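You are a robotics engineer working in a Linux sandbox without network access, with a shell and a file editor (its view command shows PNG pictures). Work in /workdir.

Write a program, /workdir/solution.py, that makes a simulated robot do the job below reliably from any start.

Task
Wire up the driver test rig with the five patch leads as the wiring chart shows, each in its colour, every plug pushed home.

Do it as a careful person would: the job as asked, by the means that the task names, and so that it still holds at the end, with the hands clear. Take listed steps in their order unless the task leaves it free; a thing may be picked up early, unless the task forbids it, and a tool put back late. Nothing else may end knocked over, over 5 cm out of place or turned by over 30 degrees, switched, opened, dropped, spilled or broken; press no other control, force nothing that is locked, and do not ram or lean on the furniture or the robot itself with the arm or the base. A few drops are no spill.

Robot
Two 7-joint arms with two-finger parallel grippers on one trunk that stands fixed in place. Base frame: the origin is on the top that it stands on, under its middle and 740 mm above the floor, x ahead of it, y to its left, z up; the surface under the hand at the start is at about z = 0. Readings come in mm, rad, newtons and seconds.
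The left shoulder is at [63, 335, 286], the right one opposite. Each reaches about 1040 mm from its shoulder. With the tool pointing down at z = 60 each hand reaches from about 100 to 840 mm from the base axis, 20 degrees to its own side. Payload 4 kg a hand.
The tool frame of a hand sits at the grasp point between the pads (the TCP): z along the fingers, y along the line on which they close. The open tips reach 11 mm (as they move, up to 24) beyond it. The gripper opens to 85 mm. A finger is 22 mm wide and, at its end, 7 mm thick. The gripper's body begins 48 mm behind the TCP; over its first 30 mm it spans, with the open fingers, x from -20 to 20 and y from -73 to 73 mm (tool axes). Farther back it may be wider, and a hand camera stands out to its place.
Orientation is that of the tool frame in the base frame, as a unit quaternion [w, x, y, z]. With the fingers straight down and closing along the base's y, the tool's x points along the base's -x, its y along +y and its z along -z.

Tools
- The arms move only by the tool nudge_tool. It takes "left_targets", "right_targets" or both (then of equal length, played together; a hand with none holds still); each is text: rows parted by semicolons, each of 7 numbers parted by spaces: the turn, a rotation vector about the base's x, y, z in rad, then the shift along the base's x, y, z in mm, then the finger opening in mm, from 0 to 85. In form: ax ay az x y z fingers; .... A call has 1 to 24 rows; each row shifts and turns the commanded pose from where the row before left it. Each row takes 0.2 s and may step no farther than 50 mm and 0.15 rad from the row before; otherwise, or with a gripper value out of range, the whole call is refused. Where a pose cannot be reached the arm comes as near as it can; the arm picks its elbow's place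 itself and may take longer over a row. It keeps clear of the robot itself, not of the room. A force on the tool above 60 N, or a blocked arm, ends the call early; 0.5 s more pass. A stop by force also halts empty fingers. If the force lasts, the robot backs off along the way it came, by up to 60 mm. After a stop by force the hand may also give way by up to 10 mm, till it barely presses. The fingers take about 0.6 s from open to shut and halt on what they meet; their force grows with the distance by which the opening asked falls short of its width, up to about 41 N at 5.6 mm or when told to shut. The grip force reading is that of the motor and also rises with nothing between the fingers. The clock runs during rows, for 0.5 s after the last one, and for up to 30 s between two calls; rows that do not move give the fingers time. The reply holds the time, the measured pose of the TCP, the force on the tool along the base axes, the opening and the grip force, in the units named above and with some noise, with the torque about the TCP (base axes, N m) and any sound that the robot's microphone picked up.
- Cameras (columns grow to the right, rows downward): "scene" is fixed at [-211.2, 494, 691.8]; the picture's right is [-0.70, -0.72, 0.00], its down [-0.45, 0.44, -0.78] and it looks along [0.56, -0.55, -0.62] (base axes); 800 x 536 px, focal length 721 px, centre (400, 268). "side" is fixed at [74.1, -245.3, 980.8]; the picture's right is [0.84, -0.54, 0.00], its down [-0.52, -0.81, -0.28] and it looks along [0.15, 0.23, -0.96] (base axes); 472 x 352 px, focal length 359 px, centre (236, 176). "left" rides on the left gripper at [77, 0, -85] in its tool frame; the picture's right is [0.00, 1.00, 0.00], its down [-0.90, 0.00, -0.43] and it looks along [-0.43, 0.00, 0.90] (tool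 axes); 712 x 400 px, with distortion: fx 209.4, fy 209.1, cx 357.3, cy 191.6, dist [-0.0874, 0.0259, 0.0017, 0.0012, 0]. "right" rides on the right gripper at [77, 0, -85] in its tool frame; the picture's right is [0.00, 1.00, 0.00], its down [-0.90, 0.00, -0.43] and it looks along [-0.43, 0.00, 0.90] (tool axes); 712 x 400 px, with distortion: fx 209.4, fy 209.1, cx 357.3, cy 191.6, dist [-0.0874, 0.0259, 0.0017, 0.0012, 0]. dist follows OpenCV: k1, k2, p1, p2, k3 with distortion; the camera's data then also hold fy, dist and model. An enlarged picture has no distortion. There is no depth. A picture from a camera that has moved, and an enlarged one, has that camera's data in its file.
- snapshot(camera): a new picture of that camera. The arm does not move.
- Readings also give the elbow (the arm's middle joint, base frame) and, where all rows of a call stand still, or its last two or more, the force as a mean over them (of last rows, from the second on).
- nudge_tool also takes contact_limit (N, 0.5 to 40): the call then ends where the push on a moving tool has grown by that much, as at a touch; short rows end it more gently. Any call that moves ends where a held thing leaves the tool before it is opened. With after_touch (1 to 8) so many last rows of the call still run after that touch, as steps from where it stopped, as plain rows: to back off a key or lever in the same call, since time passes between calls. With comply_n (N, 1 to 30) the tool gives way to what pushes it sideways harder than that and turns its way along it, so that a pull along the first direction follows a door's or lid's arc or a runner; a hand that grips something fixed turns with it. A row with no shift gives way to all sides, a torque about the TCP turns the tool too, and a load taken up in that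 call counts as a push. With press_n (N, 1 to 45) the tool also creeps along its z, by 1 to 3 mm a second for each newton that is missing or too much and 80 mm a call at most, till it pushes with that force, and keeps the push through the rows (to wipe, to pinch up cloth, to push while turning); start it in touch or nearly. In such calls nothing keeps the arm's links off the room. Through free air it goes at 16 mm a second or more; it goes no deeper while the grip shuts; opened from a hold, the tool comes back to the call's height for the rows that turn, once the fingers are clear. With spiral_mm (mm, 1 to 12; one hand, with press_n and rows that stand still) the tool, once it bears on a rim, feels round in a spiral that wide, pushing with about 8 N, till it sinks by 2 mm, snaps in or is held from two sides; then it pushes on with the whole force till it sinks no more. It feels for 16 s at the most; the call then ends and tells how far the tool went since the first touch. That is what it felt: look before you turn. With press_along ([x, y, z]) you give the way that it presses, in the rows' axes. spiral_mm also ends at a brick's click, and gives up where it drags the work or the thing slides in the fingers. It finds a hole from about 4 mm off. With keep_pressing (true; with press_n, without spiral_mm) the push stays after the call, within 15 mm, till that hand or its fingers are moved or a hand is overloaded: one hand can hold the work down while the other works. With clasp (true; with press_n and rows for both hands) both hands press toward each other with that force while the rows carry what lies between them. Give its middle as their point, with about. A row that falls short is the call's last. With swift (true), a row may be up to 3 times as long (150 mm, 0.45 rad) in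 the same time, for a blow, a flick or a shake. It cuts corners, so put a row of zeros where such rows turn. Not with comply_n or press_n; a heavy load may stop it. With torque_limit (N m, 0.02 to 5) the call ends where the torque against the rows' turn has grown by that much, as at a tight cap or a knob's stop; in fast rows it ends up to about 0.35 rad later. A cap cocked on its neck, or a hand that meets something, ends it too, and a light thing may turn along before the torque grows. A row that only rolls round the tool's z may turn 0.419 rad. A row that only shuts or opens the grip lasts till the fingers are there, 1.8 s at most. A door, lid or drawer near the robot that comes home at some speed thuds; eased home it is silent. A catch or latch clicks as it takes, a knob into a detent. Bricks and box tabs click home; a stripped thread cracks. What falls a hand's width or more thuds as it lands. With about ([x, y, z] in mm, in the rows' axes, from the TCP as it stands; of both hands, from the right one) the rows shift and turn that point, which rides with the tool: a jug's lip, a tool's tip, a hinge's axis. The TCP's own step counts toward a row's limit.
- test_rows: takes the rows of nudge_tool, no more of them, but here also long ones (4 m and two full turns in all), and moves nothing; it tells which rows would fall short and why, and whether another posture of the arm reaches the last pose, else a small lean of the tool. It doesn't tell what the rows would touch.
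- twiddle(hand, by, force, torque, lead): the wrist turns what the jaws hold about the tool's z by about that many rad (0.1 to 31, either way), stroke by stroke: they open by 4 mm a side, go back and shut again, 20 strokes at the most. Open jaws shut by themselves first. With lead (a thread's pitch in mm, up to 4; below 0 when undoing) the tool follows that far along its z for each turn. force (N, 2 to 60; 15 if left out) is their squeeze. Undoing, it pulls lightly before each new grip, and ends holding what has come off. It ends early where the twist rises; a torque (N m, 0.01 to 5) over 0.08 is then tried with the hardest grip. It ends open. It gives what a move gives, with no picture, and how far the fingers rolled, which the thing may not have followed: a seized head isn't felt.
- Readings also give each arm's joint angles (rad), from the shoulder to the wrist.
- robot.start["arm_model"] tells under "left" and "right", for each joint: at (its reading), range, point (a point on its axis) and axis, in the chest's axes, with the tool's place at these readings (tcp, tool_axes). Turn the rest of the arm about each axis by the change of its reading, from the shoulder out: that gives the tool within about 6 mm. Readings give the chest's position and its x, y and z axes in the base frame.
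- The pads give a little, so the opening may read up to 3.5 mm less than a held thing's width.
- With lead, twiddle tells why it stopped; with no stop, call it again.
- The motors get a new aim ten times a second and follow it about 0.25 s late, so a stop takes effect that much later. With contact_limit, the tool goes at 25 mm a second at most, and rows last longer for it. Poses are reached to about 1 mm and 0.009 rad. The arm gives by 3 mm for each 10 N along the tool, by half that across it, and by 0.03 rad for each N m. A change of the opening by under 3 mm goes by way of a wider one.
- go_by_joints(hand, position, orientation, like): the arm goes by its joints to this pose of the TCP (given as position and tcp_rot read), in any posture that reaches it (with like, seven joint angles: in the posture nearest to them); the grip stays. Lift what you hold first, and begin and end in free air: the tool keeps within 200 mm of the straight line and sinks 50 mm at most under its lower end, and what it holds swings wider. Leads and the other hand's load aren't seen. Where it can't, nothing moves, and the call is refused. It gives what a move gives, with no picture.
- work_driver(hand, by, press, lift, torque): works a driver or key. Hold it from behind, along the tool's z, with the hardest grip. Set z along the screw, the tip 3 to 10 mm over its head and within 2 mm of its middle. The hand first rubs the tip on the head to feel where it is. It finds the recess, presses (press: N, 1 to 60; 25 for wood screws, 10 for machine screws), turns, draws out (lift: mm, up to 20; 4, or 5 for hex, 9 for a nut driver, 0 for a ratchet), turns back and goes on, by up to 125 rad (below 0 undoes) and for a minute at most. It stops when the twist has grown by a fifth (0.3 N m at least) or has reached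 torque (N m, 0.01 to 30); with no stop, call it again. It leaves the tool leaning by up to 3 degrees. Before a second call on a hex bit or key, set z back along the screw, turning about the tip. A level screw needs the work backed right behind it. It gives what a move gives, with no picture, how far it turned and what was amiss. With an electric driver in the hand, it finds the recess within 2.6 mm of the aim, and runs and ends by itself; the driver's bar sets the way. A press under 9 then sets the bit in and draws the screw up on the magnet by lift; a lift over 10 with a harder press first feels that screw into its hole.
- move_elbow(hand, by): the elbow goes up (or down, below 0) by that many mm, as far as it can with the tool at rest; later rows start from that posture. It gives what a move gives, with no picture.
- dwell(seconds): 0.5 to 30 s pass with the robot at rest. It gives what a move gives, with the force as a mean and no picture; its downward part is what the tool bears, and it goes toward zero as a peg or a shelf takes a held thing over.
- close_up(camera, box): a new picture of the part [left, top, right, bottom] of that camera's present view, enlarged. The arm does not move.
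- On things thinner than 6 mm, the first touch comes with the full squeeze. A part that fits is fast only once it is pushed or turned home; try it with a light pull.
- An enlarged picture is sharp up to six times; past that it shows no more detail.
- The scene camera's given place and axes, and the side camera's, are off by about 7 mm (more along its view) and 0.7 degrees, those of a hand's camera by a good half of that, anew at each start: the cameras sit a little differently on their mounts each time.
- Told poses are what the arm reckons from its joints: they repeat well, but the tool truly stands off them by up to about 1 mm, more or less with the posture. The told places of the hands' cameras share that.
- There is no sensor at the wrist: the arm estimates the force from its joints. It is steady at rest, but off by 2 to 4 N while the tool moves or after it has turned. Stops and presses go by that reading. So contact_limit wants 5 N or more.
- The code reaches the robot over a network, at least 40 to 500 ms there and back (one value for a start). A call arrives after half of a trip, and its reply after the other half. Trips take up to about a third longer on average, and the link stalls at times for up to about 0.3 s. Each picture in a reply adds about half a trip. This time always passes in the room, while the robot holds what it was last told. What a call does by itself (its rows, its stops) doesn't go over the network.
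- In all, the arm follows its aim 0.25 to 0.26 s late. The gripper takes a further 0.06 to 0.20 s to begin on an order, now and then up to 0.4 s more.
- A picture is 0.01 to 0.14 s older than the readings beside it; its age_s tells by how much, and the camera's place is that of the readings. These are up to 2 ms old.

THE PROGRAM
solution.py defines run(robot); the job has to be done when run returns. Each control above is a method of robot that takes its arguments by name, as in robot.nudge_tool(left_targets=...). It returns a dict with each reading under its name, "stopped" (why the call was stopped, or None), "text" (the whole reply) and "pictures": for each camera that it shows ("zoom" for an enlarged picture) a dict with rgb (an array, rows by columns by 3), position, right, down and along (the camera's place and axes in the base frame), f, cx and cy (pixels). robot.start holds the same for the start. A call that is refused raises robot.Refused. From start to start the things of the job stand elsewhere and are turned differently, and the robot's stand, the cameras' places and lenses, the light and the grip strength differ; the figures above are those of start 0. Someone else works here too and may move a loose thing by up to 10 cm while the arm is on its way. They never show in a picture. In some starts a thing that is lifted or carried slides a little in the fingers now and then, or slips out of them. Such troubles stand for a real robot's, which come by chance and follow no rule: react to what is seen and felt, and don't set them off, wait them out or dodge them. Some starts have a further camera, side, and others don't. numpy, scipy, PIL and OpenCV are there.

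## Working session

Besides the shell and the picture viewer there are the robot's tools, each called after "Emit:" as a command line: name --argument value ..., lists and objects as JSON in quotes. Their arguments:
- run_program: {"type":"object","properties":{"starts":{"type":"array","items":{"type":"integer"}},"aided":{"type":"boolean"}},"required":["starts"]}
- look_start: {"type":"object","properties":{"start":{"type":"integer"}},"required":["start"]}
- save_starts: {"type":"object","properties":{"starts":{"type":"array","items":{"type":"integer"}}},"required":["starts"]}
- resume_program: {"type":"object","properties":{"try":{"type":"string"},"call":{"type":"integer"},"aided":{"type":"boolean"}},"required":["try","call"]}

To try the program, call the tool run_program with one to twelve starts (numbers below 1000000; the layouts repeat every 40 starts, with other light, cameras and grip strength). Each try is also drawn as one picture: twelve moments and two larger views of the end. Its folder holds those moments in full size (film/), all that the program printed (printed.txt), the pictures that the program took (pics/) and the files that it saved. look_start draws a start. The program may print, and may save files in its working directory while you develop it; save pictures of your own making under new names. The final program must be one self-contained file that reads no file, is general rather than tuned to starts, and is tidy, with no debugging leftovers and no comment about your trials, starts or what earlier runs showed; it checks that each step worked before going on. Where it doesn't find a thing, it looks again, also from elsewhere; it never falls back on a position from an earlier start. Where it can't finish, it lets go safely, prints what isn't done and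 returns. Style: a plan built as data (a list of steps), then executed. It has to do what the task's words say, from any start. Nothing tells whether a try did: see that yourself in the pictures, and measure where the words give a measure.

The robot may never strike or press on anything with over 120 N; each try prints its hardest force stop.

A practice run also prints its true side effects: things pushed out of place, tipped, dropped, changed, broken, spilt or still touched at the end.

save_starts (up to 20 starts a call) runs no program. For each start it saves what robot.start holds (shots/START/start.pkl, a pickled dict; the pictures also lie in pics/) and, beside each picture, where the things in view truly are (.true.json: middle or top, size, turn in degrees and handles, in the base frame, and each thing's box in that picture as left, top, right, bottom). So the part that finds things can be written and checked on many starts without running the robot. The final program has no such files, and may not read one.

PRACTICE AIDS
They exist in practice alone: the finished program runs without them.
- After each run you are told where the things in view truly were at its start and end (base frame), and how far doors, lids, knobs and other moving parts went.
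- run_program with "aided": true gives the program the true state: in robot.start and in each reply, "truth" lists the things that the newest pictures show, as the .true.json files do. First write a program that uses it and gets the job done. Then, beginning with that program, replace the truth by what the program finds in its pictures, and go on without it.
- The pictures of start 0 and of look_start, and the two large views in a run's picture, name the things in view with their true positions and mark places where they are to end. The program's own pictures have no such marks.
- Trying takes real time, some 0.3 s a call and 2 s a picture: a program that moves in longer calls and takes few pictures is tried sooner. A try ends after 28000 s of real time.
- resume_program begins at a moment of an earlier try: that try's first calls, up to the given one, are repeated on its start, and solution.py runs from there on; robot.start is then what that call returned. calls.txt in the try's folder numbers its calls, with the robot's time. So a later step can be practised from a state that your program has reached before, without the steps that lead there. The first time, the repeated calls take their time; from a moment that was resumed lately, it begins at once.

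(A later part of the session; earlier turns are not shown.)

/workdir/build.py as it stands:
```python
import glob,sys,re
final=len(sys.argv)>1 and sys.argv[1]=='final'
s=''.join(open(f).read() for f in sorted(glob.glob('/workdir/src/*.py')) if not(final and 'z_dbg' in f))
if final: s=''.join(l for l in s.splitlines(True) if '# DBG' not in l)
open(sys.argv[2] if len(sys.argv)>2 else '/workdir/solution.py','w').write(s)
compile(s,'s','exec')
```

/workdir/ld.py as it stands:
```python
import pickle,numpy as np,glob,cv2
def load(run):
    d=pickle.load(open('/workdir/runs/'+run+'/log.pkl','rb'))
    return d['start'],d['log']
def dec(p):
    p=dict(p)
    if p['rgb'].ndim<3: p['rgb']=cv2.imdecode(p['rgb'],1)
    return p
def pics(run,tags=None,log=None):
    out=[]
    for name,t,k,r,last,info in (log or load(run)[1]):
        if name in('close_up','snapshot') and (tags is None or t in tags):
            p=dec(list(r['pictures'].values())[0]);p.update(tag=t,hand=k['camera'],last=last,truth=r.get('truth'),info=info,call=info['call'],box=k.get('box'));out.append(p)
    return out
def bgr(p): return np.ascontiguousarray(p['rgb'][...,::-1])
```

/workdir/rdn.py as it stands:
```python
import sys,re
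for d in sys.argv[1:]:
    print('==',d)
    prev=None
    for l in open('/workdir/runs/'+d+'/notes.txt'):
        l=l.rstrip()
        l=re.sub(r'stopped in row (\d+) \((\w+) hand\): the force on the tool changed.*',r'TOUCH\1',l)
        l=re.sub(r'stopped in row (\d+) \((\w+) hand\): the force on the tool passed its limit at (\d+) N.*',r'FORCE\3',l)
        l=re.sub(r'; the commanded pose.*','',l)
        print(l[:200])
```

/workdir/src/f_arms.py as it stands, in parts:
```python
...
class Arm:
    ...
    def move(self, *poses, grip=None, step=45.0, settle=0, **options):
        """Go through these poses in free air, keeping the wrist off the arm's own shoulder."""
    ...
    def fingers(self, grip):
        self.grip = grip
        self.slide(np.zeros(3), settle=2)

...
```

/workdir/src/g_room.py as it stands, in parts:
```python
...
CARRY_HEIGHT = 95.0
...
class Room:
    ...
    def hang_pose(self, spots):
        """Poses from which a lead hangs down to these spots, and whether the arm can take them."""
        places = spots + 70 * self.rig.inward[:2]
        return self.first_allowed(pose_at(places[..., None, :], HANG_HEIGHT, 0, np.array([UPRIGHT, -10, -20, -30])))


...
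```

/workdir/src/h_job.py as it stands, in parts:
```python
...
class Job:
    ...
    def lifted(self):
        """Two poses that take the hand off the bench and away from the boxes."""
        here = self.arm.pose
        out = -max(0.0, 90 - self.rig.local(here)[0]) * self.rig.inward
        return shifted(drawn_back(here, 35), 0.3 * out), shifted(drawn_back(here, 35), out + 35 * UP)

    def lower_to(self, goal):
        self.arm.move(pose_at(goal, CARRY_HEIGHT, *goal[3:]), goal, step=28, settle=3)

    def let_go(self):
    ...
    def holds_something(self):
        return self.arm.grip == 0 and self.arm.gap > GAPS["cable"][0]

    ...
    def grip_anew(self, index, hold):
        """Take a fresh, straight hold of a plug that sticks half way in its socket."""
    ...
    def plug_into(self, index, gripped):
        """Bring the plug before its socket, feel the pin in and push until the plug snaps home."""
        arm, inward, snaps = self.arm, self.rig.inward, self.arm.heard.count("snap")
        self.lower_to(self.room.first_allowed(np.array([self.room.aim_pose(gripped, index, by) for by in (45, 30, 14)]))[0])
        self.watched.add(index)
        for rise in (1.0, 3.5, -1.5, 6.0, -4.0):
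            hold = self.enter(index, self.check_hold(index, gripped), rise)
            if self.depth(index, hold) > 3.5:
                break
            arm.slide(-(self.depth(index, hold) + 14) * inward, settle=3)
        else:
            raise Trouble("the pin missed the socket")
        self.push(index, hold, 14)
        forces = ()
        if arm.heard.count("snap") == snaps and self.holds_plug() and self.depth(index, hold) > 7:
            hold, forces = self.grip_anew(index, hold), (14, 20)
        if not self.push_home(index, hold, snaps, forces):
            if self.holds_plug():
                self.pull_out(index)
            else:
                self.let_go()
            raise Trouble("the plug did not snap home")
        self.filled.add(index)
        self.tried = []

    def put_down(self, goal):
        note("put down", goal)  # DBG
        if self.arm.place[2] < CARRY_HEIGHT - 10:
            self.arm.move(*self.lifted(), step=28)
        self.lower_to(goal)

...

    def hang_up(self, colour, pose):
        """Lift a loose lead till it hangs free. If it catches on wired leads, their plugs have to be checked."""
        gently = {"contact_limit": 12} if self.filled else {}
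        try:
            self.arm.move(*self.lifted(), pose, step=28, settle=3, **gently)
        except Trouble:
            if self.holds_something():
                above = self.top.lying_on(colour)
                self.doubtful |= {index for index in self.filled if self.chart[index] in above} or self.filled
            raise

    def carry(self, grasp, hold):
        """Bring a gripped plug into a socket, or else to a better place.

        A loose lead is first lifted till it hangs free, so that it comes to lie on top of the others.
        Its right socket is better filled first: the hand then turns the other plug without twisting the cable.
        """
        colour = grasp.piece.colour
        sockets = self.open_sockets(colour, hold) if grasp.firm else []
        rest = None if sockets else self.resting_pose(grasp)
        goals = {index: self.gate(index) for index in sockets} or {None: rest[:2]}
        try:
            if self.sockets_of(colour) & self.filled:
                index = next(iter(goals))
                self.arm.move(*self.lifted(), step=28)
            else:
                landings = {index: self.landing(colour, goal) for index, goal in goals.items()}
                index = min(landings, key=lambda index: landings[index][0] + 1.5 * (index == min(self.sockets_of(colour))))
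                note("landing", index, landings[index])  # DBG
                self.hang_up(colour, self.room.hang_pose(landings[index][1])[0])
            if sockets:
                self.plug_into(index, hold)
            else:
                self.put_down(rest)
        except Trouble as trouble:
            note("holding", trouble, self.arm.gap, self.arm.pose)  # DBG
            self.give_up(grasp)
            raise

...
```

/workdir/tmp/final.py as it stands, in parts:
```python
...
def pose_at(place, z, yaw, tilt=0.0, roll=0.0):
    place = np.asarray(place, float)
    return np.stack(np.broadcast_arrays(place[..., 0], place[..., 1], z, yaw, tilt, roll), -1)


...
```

```bash
cd /workdir; python3 rdn.py 017_start1011 | cut -c1-165 | grep -v "landing\| grasp " | head -170
```

```text
== 017_start1011
15 t22 survey [434.5 -36.6 36.3] [ 1.1 -0.5 -9.8] [ 0.3 0.2 -0. ]
21 t31 order [green yellow black red blue] {'blue': {'red'}}
21 t31 choose green [[[375.4 -62.5] 120.0 1.46] [[339.2 -83.7] 120.0 1.45]] 1.25
26 t44 grip [342.7 -96. 28. 120. 3. -8. ] 20 gap 11.2
30 t55 held [ 1.1 0.2 -0.6] 0.67
32 t60 enter 9 rise 1.00 roll -7.00 depth 6.16 [-4.9 -1.5 0.9] gap 11.2 tilt 3.72
36 t67 ANEW 9 out 8.00 tilt 12.0 gap 11.2 [ 1.2 -2.1 -1. ]
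37 t69 push 14 depth 18.3 [-11.9 2.4 3.4] snap False gap 11.2
38 t71 push 15 depth 18.4 [-13.1 3.5 3.2] None False gap 11.2
47 t83 choose green [[[ 238.2 -173.7] 123.3 1.42]] 0.51
52 t97 grip [ 243.6 -181.9 25.8 122.7 3. 0. ] 32 gap 11.2
55 t104 held [1.3 0. 0. ] 0.71
57 t109 enter 7 rise 1.00 roll 0.00 depth 6.10 [-4.8 -0.7 0.1] gap 11.2 tilt 3.13
61 t115 ANEW 7 out 8.00 tilt 12.0 gap 11.2 [ 0. 2.2 -0.3]
62 t118 push 14 depth 14.8 [-14.5 5.3 4.8] None False gap 11.2
63 t119 push 20 depth 19.2 [-13.5 4.4 4.2] snap False gap 11.2
64 t121 push 15 depth 19.2 [-17.6 7. 5.2] None False gap 11.2
72 t131 choose yellow [[[329.7 60.8] 91.8 1.40] [[371.5 61.9] 91.2 1.37]] 1.52
77 t144 grip [330.1 50.7 25.8 91.8 3. 0. ] 20 gap 11.2
80 t165 held [ 0.1 0.2 -0.4] 0.74
82 t170 enter 4 rise 1.00 roll 0.00 depth 8.52 [-2.4 -0.3 1. ] gap 11.2 tilt 3.24
85 t175 ANEW 4 out 7.48 tilt 12.0 gap 11.2 [ 0.1 -1.3 0.2]
86 t178 push 14 depth 15.9 [-17.4 2.5 5.1] snap False gap 11.2
87 t179 push 15 depth 15.9 [-19.7 2.2 5.9] None False gap 11.2
95 t190 choose yellow [[[175.9 75.3] -130.6 1.40]] 1.06
101 t207 grip [182.5 81.7 25.8 228.8 3. 0. ] 24 gap 11.2
105 t218 held [ 1.7 0. -2. ] 0.68
107 t223 enter 1 rise 1.00 roll 0.00 depth 8.22 [-4.1 1. -1.7] gap 11.2 tilt 5.23
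111 t230 ANEW 1 out 7.78 tilt 12.0 gap 11.2 [-0.4 1.5 0.3]
112 t233 push 14 depth 16.0 [-18.1 -0.5 4.8] snap False gap 11.2
113 t234 push 15 depth 15.9 [-20.2 -0.1 6.1] None False gap 10.8
123 t251 choose black [[[ 227.8 -319.4] 120.6 1.28] [[ 264.8 -298.7] 120.0 1.27]] 2.05
128 t263 grip [ 229.3 -319. 25.8 -60. 3. 0. ] 32 gap 11.2
129 t283 put down [ 213.6 -275.3 27.8 -60. 3. 0. ]
137 t297 choose black [[[ 303.4 -145.9] 91.2 1.33] [[ 210.1 -279. ] 118.8 1.26]] 0.44
142 t310 grip [ 304. -155.1 25.8 90.6 3. 0. ] 32 gap 11.5
145 t332 held [1.5 0. 0.4] 0.68
147 t338 enter 5 rise 1.00 roll 0.00 depth 6.80 [-5.1 -1.5 -0.1] gap 11.5 tilt 3.00
151 t344 ANEW 5 out 8.00 tilt 12.0 gap 11.5 [ 0. -0.6 1.7]
152 t347 push 14 depth 16.1 [-15. 2.4 4.1] None False gap 11.5
153 t348 push 20 depth 17.0 [-15.6 3.4 4.6] None False gap 11.5
154 t350 PULL 5
155 t354 holding the plug did not snap home 11.2 [369.5 -73.8 52.3 -0.1 12.3 0.1]
156 t355 put down [333.9 -77.3 27.8 60.6 3. 0. ]
158 t361 TROUBLE the plug did not snap home
165 t371 choose black [[[340.9 -73.4] 70.0 1.28] [[172.1 -30. ] 116.1 1.20]] 0.56
170 t384 grip [176.9 -39.3 25.8 116.7 3. 0. ] 32 gap 11.2
173 t405 held [ 1.8 0. -1.6] 0.69
175 t410 enter 5 rise 1.00 roll 0.00 depth 7.37 [-3.2 -1.6 -2.1] gap 11.2 tilt 4.49
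179 t417 ANEW 5 out 8.00 tilt 12.0 gap 11.2 [-1.5 -1.5 -2.1]
180 t420 push 14 depth 17.3 [-10.8 2.8 3. ] snap False gap 11.2
181 t421 push 15 depth 17.3 [-14.8 3.4 4.9] None False gap 11.2
189 t431 choose black [[[156.2 -62.2] -101.2 1.13]] 2.37
194 t444 grip [156.8 -62.4 25.8 78.2 3. 0. ] 32 gap 11.2
195 t446 put down [195.3 -36.9 27.8 138.2 3. 0. ]
203 t461 choose black [[[193.3 -43.5] -74.5 1.16]] 0.50
208 t473 grip [192.1 -34.9 25.8 -73.9 3. 0. ] 24 gap 11.5
211 t479 held [ 0.3 0. -0.2] 0.64
213 t484 enter 3 rise 1.00 roll 0.00 depth 8.76 [-2.1 -0.4 -3.6] gap 11.2 tilt 3.30
216 t489 ANEW 3 out 7.24 tilt 12.0 gap 11.2 [ 2.1 -0.8 -0.5]
217 t492 push 14 depth 16.7 [-16.6 -1.7 3.9] snap False gap 11.2
218 t493 push 15 depth 16.7 [-20.2 0.4 6.7] None False gap 11.2
226 t504 choose red [[[228.6 168.1] 132.7 1.42] [[195.6 158.5] 122.7 1.40]] 1.21
231 t518 grip [235.8 160.3 25.8 133.3 3. 0. ] 24 gap 11.2
235 t541 held [ 1.1 0.2 -0.6] 0.69
237 t546 enter 2 rise 1.00 roll 0.00 depth 7.13 [-3.5 1.3 -1.6] gap 11.2 tilt 3.84
241 t553 ANEW 2 out 8.00 tilt 12.0 gap 11.2 [ 0.2 1.5 -0.5]
242 t555 push 14 depth 17.3 [-11.7 -0.2 3.4] snap False gap 11.2
243 t557 push 15 depth 17.3 [-17.5 0.2 5. ] None False gap 11.2
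251 t567 choose red [[[153.5 43. ] -178.2 1.42]] 1.08
257 t583 grip [163.7 42.9 25.8 181.8 3. 0. ] 32 gap 11.2
261 t593 held [ 1. 0.2 -0.4] 0.70
263 t598 enter 0 rise 1.00 roll 0.00 depth 8.74 [-3.8 -1.1 -0.2] gap 11.2 tilt 3.50
267 t605 ANEW 0 out 7.26 tilt 12.0 gap 11.2 [-2.1 0.3 1.4]
268 t607 push 14 depth 15.5 [-13.8 0.7 4.7] snap False gap 11.2
269 t609 push 15 depth 15.6 [-19.8 0.1 7.3] None False gap 11.2
279 t626 choose blue [[[338.4 161.7] 57.6 1.30] [[302. 186.6] 46.7 1.29]] 1.08
284 t638 grip [332.8 152.2 25.8 58.2 3. 0. ] 20 gap 11.2
285 t645 stopped TOUCH8
285 t645 holding the arm was stopped on its way 11.2 [328.1 95.9 153.7 46.5 4. 0. ]
286 t647 put down [254.1 62.8 27.8 58.2 3. 0. ]
287 t650 TROUBLE the arm was stopped on its way
294 t660 DOUBT {0, 1, 2, 3, 4, 5, 7, 9} {0: 0.0, 1: inf, 2: -0.5, 3: -2.5, 4: 1.0, 5: 5.5, 6: inf, 7: 1.5, 8: inf, 9: 0.5}
294 t660 choose blue [[[300.9 188.4] 59.4 1.27] [[261.4 80.6] 24.5 1.26]] 1.24
299 t672 grip [296.8 180.9 25.8 60. 3. 0. ] 32 gap 11.2
302 t698 held [0.2 1.5 2.8] 0.67
304 t704 enter 8 rise 1.00 roll 0.00 depth 6.63 [-4.7 0.5 -0.4] gap 11.2 tilt 3.00
308 t710 ANEW 8 out 8.00 tilt 12.0 gap 11.2 [-4.1 -1. 0.1]
309 t713 push 14 depth 17.9 [-8.8 1.6 3.7] snap False gap 11.2
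310 t714 push 15 depth 18.0 [-12. 2.7 3.9] None False gap 11.2
318 t725 DOUBT {0, 1, 2, 3, 4, 5, 7, 9} {0: -0.5, 1: inf, 2: -0.5, 3: -3.0, 4: 0.0, 5: 6.5, 6: inf, 7: -1.0, 8: 0.0, 9: -1.0}
318 t725 choose blue [[[ 295.1 -223.9] 175.1 1.37]] 6.11
323 t736 grip [ 292.1 -222.8 25.8 -2.7 3. 0. ] 32 gap 11.5
324 t738 put down [ 293.8 -175.4 27.8 -62.7 3. 0. ]
325 t741 short [ 9.9 -10.9 9.5 0.8 2.4 0.4] [ 13.4 -21.5 4.1] [ 1. 0.9 -0.3 1.5 0.4 0.7 2.8] [ 293.8 -175.4 27.8 -62.7 3. 0. ]
325 t741 holding the arm fell short of its pose 11.9 [ 303.7 -186.3 37.3 -61.9 5.4 0.4]
326 t743 put down [ 293.4 -175.8 27.8 -32.7 3. 0. ]
327 t745 short [ 2.9 0.9 -8.7 0.3 -0.3 0.2] [ 19.4 -28.5 -11.1] [ 0.9 0.8 -0.4 1.4 0.4 0.9 2.8] [ 301.7 -183.3 106.8 -61.9 5.4 0.4]
328 t747 TROUBLE the arm fell short of its pose
335 t757 DOUBT {0, 1, 2, 3, 4, 5, 7, 9} {0: -1.0, 1: inf, 2: -0.5, 3: -1.0, 4: 1.0, 5: 2.0, 6: inf, 7: 0.0, 8: 0.0, 9: 2.0}
335 t757 choose blue [[[ 309.6 -201.6] 171.2 1.28]] 3.94
341 t773 grip [ 315.5 -200.8 25.8 177.3 3. 0. ] 24 gap 11.2
342 t775 put down [ 333.8 -157.3 27.8 57.3 3. 0. ]
350 t790 DOUBT {0, 1, 2, 3, 4, 5, 7, 9} {0: -0.5, 1: inf, 2: -1.0, 3: -3.5, 4: 0.5, 5: 0.0, 6: -6.5, 7: -1.0, 8: -0.5, 9: 3.0}
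350 t790 choose blue [[[ 326.2 -161.5] 116.7 1.44]] 1.03
355 t803 grip [ 329.3 -166.9 25.8 116.7 3. 0. ] 24 gap 11.2
358 t810 held [-0.1 0.5 0.4] 0.70
360 t815 enter 6 rise 1.00 roll 0.00 depth 6.17 [-5.1 -1.1 -1.4] gap 11.2 tilt 3.00
364 t822 ANEW 6 out 8.00 tilt 12.0 gap 10.8 [ 1.1 -0.2 -0.8]
365 t824 push 14 depth 16.8 [-14.2 4.3 6.1] snap False gap 10.8
366 t826 push 15 depth 18.4 [-15.4 5.1 6. ] None False gap 10.8
374 t836 DOUBT {0, 1, 2, 3, 4, 5, 7, 9} {0: -0.5, 1: inf, 2: 0.0, 3: -2.0, 4: 0.5, 5: 8.5, 6: 8.0, 7: inf, 8: 0.0, 9: 2.5}
374 t836 FEEL 9
378 t846 grip [ 405.9 -303.8 51.3 -0.1 12. 0. ] 26 gap 11.9
379 t848 push 14 depth 16.1 [-12.5 4.3 3.5] None False gap 11.5
380 t850 push 18 depth 16.2 [-14.6 6. 4.6] None False gap 11.5
389 t862 DOUBT {0, 1, 2, 3, 4, 5, 7} {0: -1.0, 1: inf, 2: -0.5, 3: 0.0, 4: 1.0, 5: 7.5, 6: 7.5, 7: inf, 8: 0.0, 9: -1.0}
389 t862 FEEL 7
393 t872 grip [ 406.1 -177.5 51.3 -0.1 12. 0. ] 26 gap 10.8
394 t874 push 14 depth 14.0 [-15.5 5.9 4.7] None False gap 10.8
395 t875 push 18 depth 14.0 [-22.5 8.4 6.9] None False gap 11.2
403 t886 DOUBT {0, 1, 2, 3, 4, 5} {0: -0.5, 1: inf, 2: -0.5, 3: -2.0, 4: 0.5, 5: 6.5, 6: 7.5, 7: -0.5, 8: 0.0, 9: 0.0}
403 t886 FEEL 1
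407 t897 grip [406.7 178.8 51.3 -0.1 12. 0. ] 26 gap 0.00
414 t906 DOUBT {0, 2, 3, 4, 5} {0: -0.5, 1: inf, 2: -1.0, 3: 0.0, 4: 0.5, 5: 6.5, 6: 7.5, 7: -1.0, 8: 0.5, 9: -0.5}
414 t906 FEEL 4
418 t915 grip [406.4 -25.7 51.3 -0.1 12. 0. ] 26 gap 11.2
419 t917 push 14 depth 13.1 [-18.5 3.3 5.4] None False gap 11.2
420 t919 push 18 depth 12.9 [-28.6 5.4 8.5] None False gap 11.2
428 t930 DOUBT {0, 2, 3, 5} {0: 0.0, 1: inf, 2: 0.0, 3: 1.5, 4: 2.0, 5: 13.0, 6: 7.5, 7: 0.0, 8: 1.5, 9: -0.5}
428 t930 choose yellow [[[377.1 23.9] -90.6 1.31]] 6.17
434 t948 grip [373.8 30. 28. 270.6 3. 8. ] 20 gap 2.20
434 t948 TROUBLE the fingers did not close on the plug alone
442 t965 DOUBT {0, 2, 3, 5} {0: 0.0, 1: inf, 2: 0.0, 3: -3.0, 4: 1.0, 5: -1.0, 6: 8.0, 7: 5.5, 8: 0.0, 9: 0.0}
442 t965 choose yellow [[[420.2 30.4] -57.3 1.00]] None
446 t974 grip [409.4 -25.8 51.3 -0.1 12. 0. ] 26 gap 11.2
446 t974 PULL 4
448 t995 put down [330.5 -78.7 29.1 29.9 12.3 0. ]
456 t1008 DOUBT {0, 2, 3, 5} {0: -0.5, 1: inf, 2: -0.5, 3: -2.0, 4: inf, 5: 3.0, 6: 7.5, 7: 4.0, 8: 0.5, 9: -0.5}
456 t1008 choose yellow [[[336.6 -71.2] 67.9 1.39] [[361.4 69.9] 20.0 1.23]] 0.98
461 t1021 grip [333.4 -79.9 25.8 68.2 3. 0. ] 24 gap 11.5
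464 t1043 held [0.5 0. 0. ] 0.70
466 t1048 enter 4 rise 1.00 roll 0.00 depth 6.51 [-3.6 -0.8 -0.7] gap 11.5 tilt 3.24
470 t1055 ANEW 4 out 8.00 tilt 12.0 gap 11.5 [-1.6 -1.3 -1.3]
471 t1057 push 14 depth 19.4 [-8.6 0.4 1.2] snap False gap 11.5
472 t1059 push 15 depth 19.3 [-14.7 2.2 4.5] None False gap 11.5
481 t1070 DOUBT {0, 2, 3, 5} {0: -0.5, 1: inf, 2: 0.0, 3: -1.0, 4: 1.5, 5: 6.0, 6: 7.5, 7: 5.0, 8: 0.5, 9: -0.5}
481 t1070 choose yellow [[[360.5 60. ] -0.40 1.06]] 6.05
485 t1079 descent stopped [ 0.4 -1.2 7.2]
485 t1079 TROUBLE the fingers landed on something
491 t1086 DOUBT {0, 2, 3, 5} {0: -0.5, 1: inf, 2: 1.0, 3: 0.0, 4: 1.0, 5: 6.5, 6: 7.5, 7: -0.5, 8: 0.5, 9: -0.5}
491 t1086 choose yellow [[[360.6 59.4] 2.60 1.09]] 8.18
495 t1095 grip [409.4 -25.8 51.3 -0.1 12. 0. ] 26 gap 11.5
495 t1095 PULL 4
497 t1116 put down [329.9 -76.4 29.1 0. 12.3 0. ]
505 t1129 DOUBT {0, 2, 3, 5} {0: -0.5, 1: inf, 2: -0.5, 3: 0.0, 4: inf, 5: 2.5, 6: 7.0, 7: -1.5, 8: 0.0, 9: -0.5}
505 t1129 choose yellow [[[334.1 -75.5] 107.9 1.41] [[301.2 26.4] 18.8 1.37]] 1.29
510 t1142 grip [337.5 -84.4 25.8 108.8 3. 0. ] 32 gap 11.2
513 t1165 held [1.5 0.2 0. ] 0.67
515 t1170 enter 4 rise 1.00 roll 0.00 depth 7.54 [-4. -1.3 -1.5] gap 11.2 tilt 3.21
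519 t1177 ANEW 4 out 8.00 tilt 12.0 gap 11.2 [ 0.9 -1.1 -0.1]
520 t1180 push 14 depth 17.1 [-16. 1.9 2.9] snap False gap 11.2
521 t1181 push 15 depth 17.0 [-19.2 1.9 5.4] None False gap 11.2
529 t1191 DOUBT {0, 2, 3, 5} {0: 0.0, 1: inf, 2: 0.0, 3: -1.5, 4: 1.0, 5: 12.0, 6: 7.5, 7: 5.0, 8: 0.0, 9: -0.5}
529 t1191 choose yellow [[[311.9 41.2] 10.0 1.31]] 5.06
534 t1202 grip [305.4 39.2 25.8 10.6 3. 0. ] 24 gap 11.2
537 t1207 held [-2.6 3.2 4.2] 0.62
539 t1212 enter 1 rise 1.00 roll 0.00 depth 6.13 [-6.4 2. 2.5] gap 10.8 tilt 3.00
540 t1214 lever 6.20 [-3.9 2.7 -4.4] gap 10.8
```

```bash
cd /workdir; grep -h -A1 ANEW runs/017_*/notes.txt | grep -v "^--" | paste - - | cut -c1-150 | awk '{$1="";$2="";print}' | head -70
```

```text
  ANEW 9 out 8.00 tilt 12.0 gap 11.2 [ 1.2 -2.1 -1. ] 37 t69 push 14 depth 18.3 [-11.9 2.4 3.4] snap False gap 11.2
  ANEW 7 out 8.00 tilt 12.0 gap 11.2 [ 0. 2.2 -0.3] 62 t118 push 14 depth 14.8 [-14.5 5.3 4.8] None False gap 11.2
  ANEW 4 out 7.48 tilt 12.0 gap 11.2 [ 0.1 -1.3 0.2] 86 t178 push 14 depth 15.9 [-17.4 2.5 5.1] snap False gap 11.2
  ANEW 1 out 7.78 tilt 12.0 gap 11.2 [-0.4 1.5 0.3] 112 t233 push 14 depth 16.0 [-18.1 -0.5 4.8] snap False gap 11.2
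  ANEW 5 out 8.00 tilt 12.0 gap 11.5 [ 0. -0.6 1.7] 152 t347 push 14 depth 16.1 [-15. 2.4 4.1] None False gap 11.5
  ANEW 5 out 8.00 tilt 12.0 gap 11.2 [-1.5 -1.5 -2.1] 180 t420 push 14 depth 17.3 [-10.8 2.8 3. ] snap False gap 11.2
  ANEW 3 out 7.24 tilt 12.0 gap 11.2 [ 2.1 -0.8 -0.5] 217 t492 push 14 depth 16.7 [-16.6 -1.7 3.9] snap False gap 11.2
  ANEW 2 out 8.00 tilt 12.0 gap 11.2 [ 0.2 1.5 -0.5] 242 t555 push 14 depth 17.3 [-11.7 -0.2 3.4] snap False gap 11.2
  ANEW 0 out 7.26 tilt 12.0 gap 11.2 [-2.1 0.3 1.4] 268 t607 push 14 depth 15.5 [-13.8 0.7 4.7] snap False gap 11.2
  ANEW 8 out 8.00 tilt 12.0 gap 11.2 [-4.1 -1. 0.1] 309 t713 push 14 depth 17.9 [-8.8 1.6 3.7] snap False gap 11.2
  ANEW 6 out 8.00 tilt 12.0 gap 10.8 [ 1.1 -0.2 -0.8] 365 t824 push 14 depth 16.8 [-14.2 4.3 6.1] snap False gap 10.8
  ANEW 4 out 8.00 tilt 12.0 gap 11.5 [-1.6 -1.3 -1.3] 471 t1057 push 14 depth 19.4 [-8.6 0.4 1.2] snap False gap 11.5
  ANEW 4 out 8.00 tilt 12.0 gap 11.2 [ 0.9 -1.1 -0.1] 520 t1180 push 14 depth 17.1 [-16. 1.9 2.9] snap False gap 11.2
  ANEW 1 out 6.30 tilt 12.0 gap 11.2 [-0.5 -1.2 -1.4] 547 t1225 push 14 depth 14.2 [-17.9 -0.4 6.9] None False gap 11.2
  ANEW 2 out 7.37 tilt 12.0 gap 11.2 [1.9 2.3 1.4] 651 t1419 push 14 depth 16.7 [-19.9 0.6 6.7] snap False gap 11.2
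  ANEW 1 out 8.00 tilt 12.0 gap 11.2 [0.1 2.4 0.5] 731 t1562 push 14 depth 15.6 [-18.3 -0.9 4.6] snap False gap 11.2
  ANEW 8 out 8.00 tilt 12.0 gap 11.2 [0.6 1. 1.3] 36 t60 push 14 depth 16.8 [-12.2 5.4 4.2] snap False gap 11.2
  ANEW 6 out 8.00 tilt 12.0 gap 11.5 [ 1.3 -0.1 -1. ] 60 t96 push 14 depth 14.8 [-15.1 6.3 5.9] None False gap 11.5
  ANEW 9 out 8.00 tilt 12.0 gap 11.2 [ 0.9 -0.4 1. ] 86 t152 push 14 depth 17.2 [-10.6 7.5 3.2] snap False gap 11.2
  ANEW 7 out 8.00 tilt 12.0 gap 11.2 [ 0.9 1.2 -0.4] 110 t189 push 14 depth 17.2 [-10.2 5.1 4.1] snap False gap 11.2
  ANEW 5 out 7.85 tilt 12.0 gap 11.2 [ 1.6 -1.1 0.7] 149 t289 push 14 depth 16.2 [-15.3 3.6 4.6] snap False gap 10.9
  ANEW 3 out 8.00 tilt 12.0 gap 12.0 [0.2 0.3 0.3] 173 t329 push 14 depth 15.5 [-16.2 -0.1 3.6] snap False gap 11.5
  ANEW 4 out 8.00 tilt 12.0 gap 11.2 [ 0.3 -1. 2.6] 197 t384 push 14 depth 16.5 [-13.7 4.3 4.5] snap False gap 11.2
  ANEW 1 out 7.77 tilt 12.0 gap 10.9 [ 0.4 0.4 -1.4] 221 t421 push 14 depth 15.7 [-17.1 -2.2 6.6] snap False gap 10.9
  ANEW 2 out 7.74 tilt 12.0 gap 11.2 [0.5 0.3 0.4] 246 t477 push 14 depth 17.0 [-15.9 1.3 5.3] snap False gap 10.9
  ANEW 0 out 8.00 tilt 12.0 gap 11.2 [ 1.4 -3.7 1. ] 273 t522 push 14 depth 16.4 [-17.1 -2.3 5.8] snap False gap 11.2
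  ANEW 5 out 7.70 tilt 12.0 gap 11.2 [-1.5 -1.1 0.6] 36 t72 push 14 depth 13.8 [-17.8 2.5 9.2] snap False gap 11.2
  ANEW 3 out 8.00 tilt 12.0 gap 11.5 [ 0.9 -0.9 0. ] 63 t119 push 14 depth 15.4 [-19.1 -1.4 5.4] snap False gap 11.5
  ANEW 9 out 8.00 tilt 12.0 gap 11.2 [ 0.8 -1.2 3.2] 87 t175 push 14 depth 16.6 [-12.4 4.4 1.8] snap False gap 11.2
  ANEW 7 out 8.00 tilt 12.0 gap 11.2 [ 0.8 -0.5 3.8] 110 t214 push 14 depth 15.6 [-18.3 4.2 5.5] snap False gap 11.2
  ANEW 8 out 8.00 tilt 12.0 gap 11.2 [2.7 3.7 0.3] 133 t274 push 14 depth 15.8 [-16.1 3.2 4.6] snap False gap 11.2
  ANEW 6 out 7.80 tilt 12.0 gap 11.2 [0.3 1.3 1.3] 158 t317 push 14 depth 15.3 [-16.9 3.8 5.5] snap False gap 11.2
  ANEW 2 out 7.78 tilt 12.0 gap 11.5 [ 1.7 -3.4 0.5] 198 t423 push 14 depth 16.6 [-3.8 2.6 -0.3] snap True gap 11.5
  ANEW 0 out 8.00 tilt 3.00 gap 11.2 [0.4 2. 1.6] 224 t475 push 14 depth 16.6 [-14.7 -2.7 3.4] snap False gap 11.2
  ANEW 4 out 8.00 tilt 12.0 gap 11.2 [ 0.3 1.3 -0.1] 264 t586 push 14 depth 16.5 [-16.3 -1.5 4. ] snap False gap 11.2
  ANEW 1 out 7.96 tilt 7.00 gap 12.0 [-0.9 0.5 -0.6] 293 t634 push 14 depth 16.4 [-17. -2.4 4.8] snap False gap 12.0
  ANEW 9 out 8.00 tilt 12.0 gap 11.1 [-2.1 5.1 -2. ] 36 t68 push 14 depth 13.0 [-11.2 6.5 5. ] None False gap 11.1
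  ANEW 7 out 8.00 tilt 12.0 gap 11.1 [-1.1 2.9 2.8] 62 t120 push 14 depth 14.6 [-12.8 4.7 1.1] None False gap 11.1
  ANEW 8 out 8.00 tilt 12.0 gap 11.1 [ 0.2 -0.7 0.6] 87 t186 push 14 depth 17.4 [-8.4 2.5 0.9] snap False gap 11.1
  ANEW 6 out 7.99 tilt 12.0 gap 11.1 [-0.1 -1.4 -0.5] 111 t232 push 14 depth 16.7 [-11.6 2.3 3.7] snap False gap 10.7
  ANEW 4 out 8.00 tilt 12.0 gap 11.1 [ 0.8 1.5 -0.5] 135 t292 push 14 depth 16.6 [-15.9 2.2 4.9] snap False gap 10.7
  ANEW 1 out 8.00 tilt 12.0 gap 10.7 [ 1.2 0.4 -0.7] 159 t337 push 14 depth 16.5 [-18.5 -1.4 6.4] snap False gap 10.7
  ANEW 5 out 8.00 tilt 12.0 gap 11.1 [-1. 0.3 0.6] 186 t406 push 14 depth 17.1 [-10. 2.4 3.8] snap False gap 10.7
  ANEW 3 out 8.00 tilt 12.0 gap 11.1 [0.9 0.5 1.3] 210 t451 push 14 depth 17.2 [-15.7 4.1 6.1] snap False gap 11.1
  ANEW 2 out 8.00 tilt 12.0 gap 11.1 [-2. -0.1 1.5] 248 t564 push 14 depth 17.7 [-10.3 0.2 5.5] snap False gap 11.1
  ANEW 0 out 8.00 tilt 12.0 gap 11.5 [ 0.9 -0.7 0.9] 288 t639 push 14 depth 16.6 [-17.5 1.8 5.2] snap False gap 11.5
```

```bash
cd /workdir; python3 rdn.py 017_start1011 | cut -c1-175 | awk '$1>=534' | grep -v "DOUBT"; grep -n -i "61 N\|limit at" runs/017_start1011/calls.txt | head; python3 - <<'EOF'
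from ld import *
st,L=load('017_start1011')
for e in L:
    if e[3].get('stopped') and 'limit at' in e[3]['stopped']: print(e[5]['call'],e[3]['stopped'],e[2])
    if e[3].get('heard') and 'snap' not in e[3]['heard']: print(e[5]['call'],e[3]['heard'])
EOF
```

```text
== 017_start1011
534 t1202 grip [305.4 39.2 25.8 10.6 3. 0. ] 24 gap 11.2
537 t1207 held [-2.6 3.2 4.2] 0.62
539 t1212 enter 1 rise 1.00 roll 0.00 depth 6.13 [-6.4 2. 2.5] gap 10.8 tilt 3.00
540 t1214 lever 6.20 [-3.9 2.7 -4.4] gap 10.8
541 t1215 levered 9.70 [-3.2 0.9 -5.3] gap 10.8
546 t1223 ANEW 1 out 6.30 tilt 12.0 gap 11.2 [-0.5 -1.2 -1.4]
547 t1225 push 14 depth 14.2 [-17.9 -0.4 6.9] None False gap 11.2
548 t1226 push 20 depth 15.6 [-24.4 -1.4 11.6] None False gap 11.2
550 t1230 PULL 1
551 t1233 holding the plug did not snap home 11.2 [368.8 178.1 53.4 0. 12.2 0. ]
552 t1235 put down [233.7 83.6 27.8 10.6 3. 0. ]
554 t1239 stopped FORCE61
555 t1242 TROUBLE the plug did not snap home
562 t1251 FEEL 4
566 t1260 grip [406.4 -25.7 51.3 -0.1 12. 0. ] 26 gap 11.2
567 t1262 push 14 depth 13.3 [-19. 2. 5.6] None False gap 11.2
568 t1264 push 18 depth 13.4 [-28.4 2.9 7.2] None False gap 11.2
577 t1277 FEEL 3
581 t1286 grip [406.5 49.2 51.3 -0.1 12. 0. ] 26 gap 11.2
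582 t1289 push 14 depth 14.0 [-0.2 0.7 0.3] None True gap 11.2
583 t1291 push 18 depth 14.1 [-22.6 1. 6.8] None False gap 11.2
593 t1304 FEEL 5
597 t1314 grip [405.3 -74.7 51.3 -0.1 12. 0. ] 26 gap 11.2
598 t1316 push 14 depth 12.9 [-15.6 3.9 4.3] None False gap 11.2
599 t1318 push 18 depth 12.9 [-26.6 6.8 8.5] None False gap 11.2
607 t1328 FEEL 0
611 t1339 grip [406.8 230.8 51.3 -0.1 12. 0. ] 26 gap 10.8
612 t1341 push 14 depth 15.6 [-15.2 -0.9 4.3] None False gap 10.8
613 t1342 push 18 depth 15.6 [-20.5 -2.2 7.4] None False gap 10.8
622 t1355 FEEL 2
626 t1364 grip [406.6 101. 51.3 -0.1 12. 0. ] 26 gap 0.00
633 t1373 choose red [[[219. 34.8] -94.9 1.43]] 1.71
636 t1385 grasp (plug red [220.2 34.1] -93.9 1.35) cost 0.41 firm True
639 t1391 grip [221. 45.9 27.1 266.1 12. 0. ] 32 gap 11.5
643 t1403 held [-0.5 0. 0. ] 0.61
645 t1409 enter 2 rise 1.00 roll 0.00 depth 8.63 [-2.9 1.1 0.6] gap 11.2 tilt 11.9
650 t1417 ANEW 2 out 7.37 tilt 12.0 gap 11.2 [1.9 2.3 1.4]
651 t1419 push 14 depth 16.7 [-19.9 0.6 6.7] snap False gap 11.2
652 t1420 push 15 depth 16.8 [-22.7 2. 7.6] None False gap 11.2
662 t1437 FEEL 8
666 t1447 grip [ 406. -252.2 51.3 -0.1 12. 0. ] 26 gap 11.2
667 t1449 push 14 depth 13.5 [-15.5 5.9 5.6] None False gap 11.2
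668 t1451 push 18 depth 13.5 [-21.7 8.5 7.9] None False gap 11.2
676 t1462 FEEL 6
680 t1471 grip [ 401.7 -128.7 51.3 -0.1 12. 0. ] 26 gap 11.2
681 t1473 push 14 depth 8.63 [-0.2 0.8 -1.1] None True gap 11.2
682 t1476 push 18 depth 8.80 [-1.8 0.4 -0.4] None True gap 11.2
689 t1484 FEEL 9
693 t1494 grip [ 405.9 -303.8 51.3 -0.1 12. 0. ] 26 gap 11.9
694 t1496 push 14 depth 12.8 [-13.7 3.7 3.2] None False gap 11.5
695 t1498 push 18 depth 12.9 [-21.3 6.3 5.3] None False gap 11.9
703 t1510 FEEL 7
707 t1519 grip [ 399.6 -177.5 51.3 -0.1 12. 0. ] 26 gap 11.2
708 t1521 push 14 depth 7.08 [ 0. 0.5 -0.4] None True gap 10.8
709 t1524 push 18 depth 7.15 [-0.6 0.7 -0.2] None True gap 11.2
716 t1532 choose yellow [[[266.3 106.6] 20.0 1.37]] 0.29
718 t1537 grasp (plug yellow [266.1 106.8] 19.4 1.50) cost 0.28 firm True
721 t1543 grip [257. 103.6 25.8 19.4 3. 0. ] 32 gap 11.2
724 t1548 held [-0.2 0.2 -0.8] 0.65
726 t1553 enter 1 rise 1.00 roll 0.00 depth 6.86 [-4.6 -0.9 -2.5] gap 11.2 tilt 3.83
730 t1560 ANEW 1 out 8.00 tilt 12.0 gap 11.2 [0.1 2.4 0.5]
731 t1562 push 14 depth 15.6 [-18.3 -0.9 4.6] snap False gap 11.2
732 t1564 push 15 depth 15.6 [-23.6 -1.7 10.5] None False gap 11.2
287 pop
447 pop
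496 pop
554 stopped in row 8 (left hand): the force on the tool passed its limit at 61 N (the readings are from after the stop); the commanded pose is now the measured one {'left_targets': '-0.0004 0.0264 0.0308 -17.2322 -15.8895 -4.5667 0.0000; -0.0012 0.0263 0.0308 -17.2322 -15.8895 -4.5667 0.0000; -0.0020 0.0263 0.0308 -17.2322 -15.8895 -4.5667 0.0000; -0.0028 0.0262 0.0308 -17.2322 -15.8895 -4.5667 0.0000; -0.0036 0.0261 0.0308 -17.2322 -15.8895 -4.5667 0.0000; -0.0044 0.0260 0.0308 -17.2322 -15.8895 -4.5667 0.0000; 0.0000 0.0000 0.0000 0.0000 0.0000 -22.3859 0.0000; 0.0000 0.0000 0.0000 0.0000 0.0000 -22.3859 0.0000; 0.0000 0.0000 0.0000 0.0000 0.0000 -22.3859 0.0000; 0.0000 0.0000 0.0000 0.0000 0.0000 0.0000 0.0000; 0.0000 0.0000 0.0000 0.0000 0.0000 0.0000 0.0000; 0.0000 0.0000 0.0000 0.0000 0.0000 0.0000 0.0000'}
554 pop
```

View /workdir/runs/017_start1011/film.png

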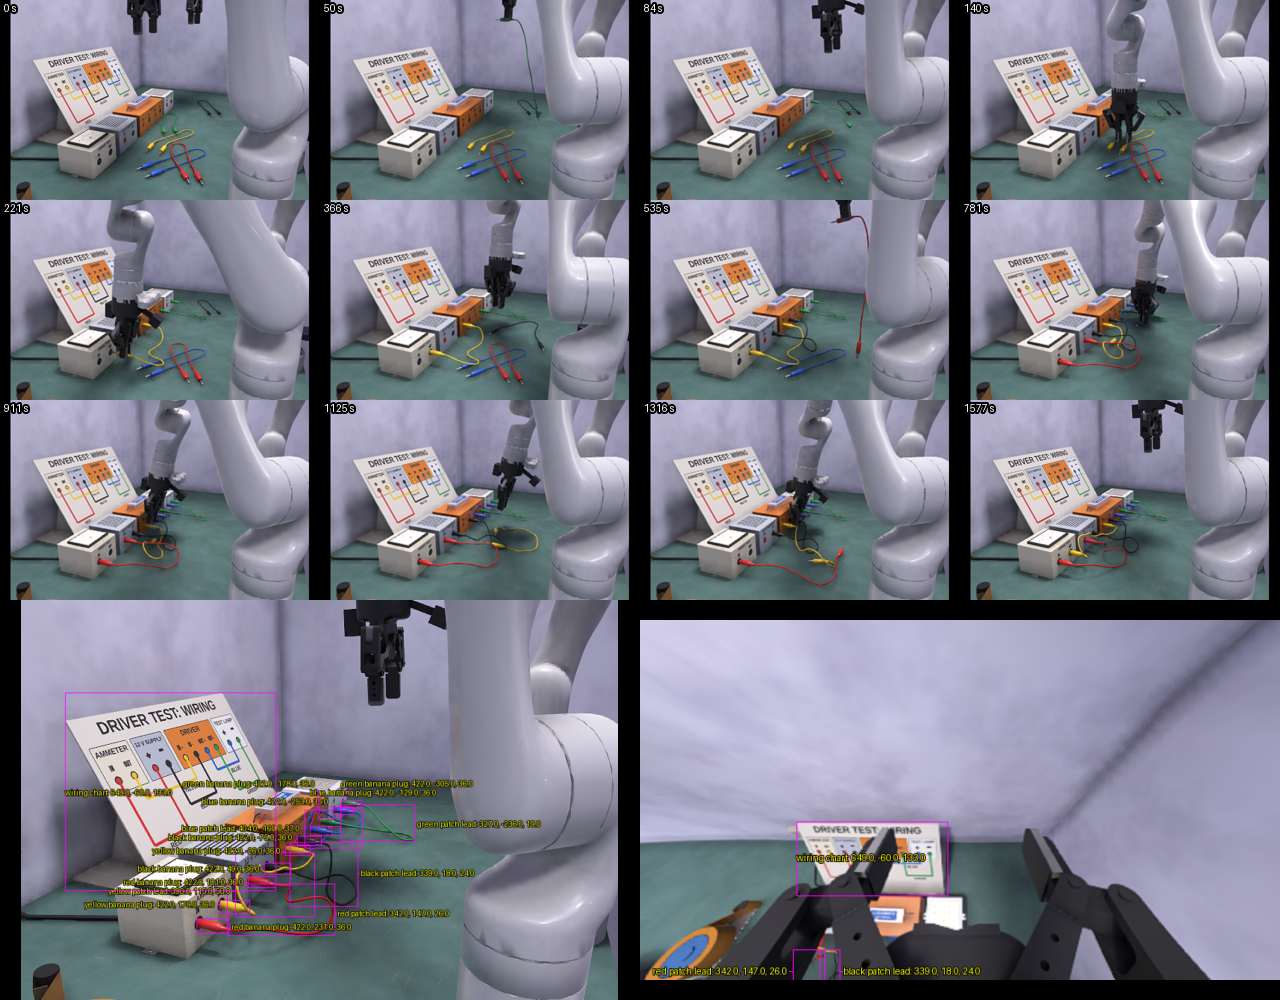

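```bash
cd /workdir; python3 - <<'EOF'
p='src/h_job.py'; s=open(p).read()
def rep(a,b):
    global s
    assert s.count(a)==1,a
    s=s.replace(a,b)
rep('''    def lower_to(self, goal):
        self.arm.move(pose_at(goal, CARRY_HEIGHT, *goal[3:]), goal, step=28, settle=3)
''','''    def haul(self, *poses):
        """Move with a lead in the fingers. Among wired leads go gently, and have them checked if it catches."""
        try:
            self.arm.move(*poses, step=28, settle=3, **({"contact_limit": 12} if self.filled else {}))
        except Trouble:
            if self.holds_something():
                self.doubtful |= self.filled
            raise

    def lower_to(self, goal):
        self.haul(pose_at(goal, CARRY_HEIGHT, *goal[3:]), goal)
''')
rep('''            self.arm.move(*self.lifted(), step=28)
        self.lower_to(goal)''','''            self.haul(*self.lifted())
        self.lower_to(goal)''')
a=s.index('    def hang_up(self'); b=s.index('    def carry(self')
s=s[:a]+s[b:]
rep('''                self.arm.move(*self.lifted(), step=28)
            else:''','''                self.haul(*self.lifted())
            else:''')
rep('''self.hang_up(colour, self.room.hang_pose(landings[index][1])[0])''','''self.haul(*self.lifted(), self.room.hang_pose(landings[index][1])[0])''')
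rep('''self.grip_anew(index, hold), (14, 20)''','''self.grip_anew(index, hold), (14, 20, 27)''')
open(p,'w').write(s)
EOF
python3 build.py; grep -n "lying_on" src/*.py
```

```text
src/d_bench.py:117:    def lying_on(self, colour):
src/h_job.py:115:        above = {colour: self.top.lying_on(colour) for colour in COLOURS}
```

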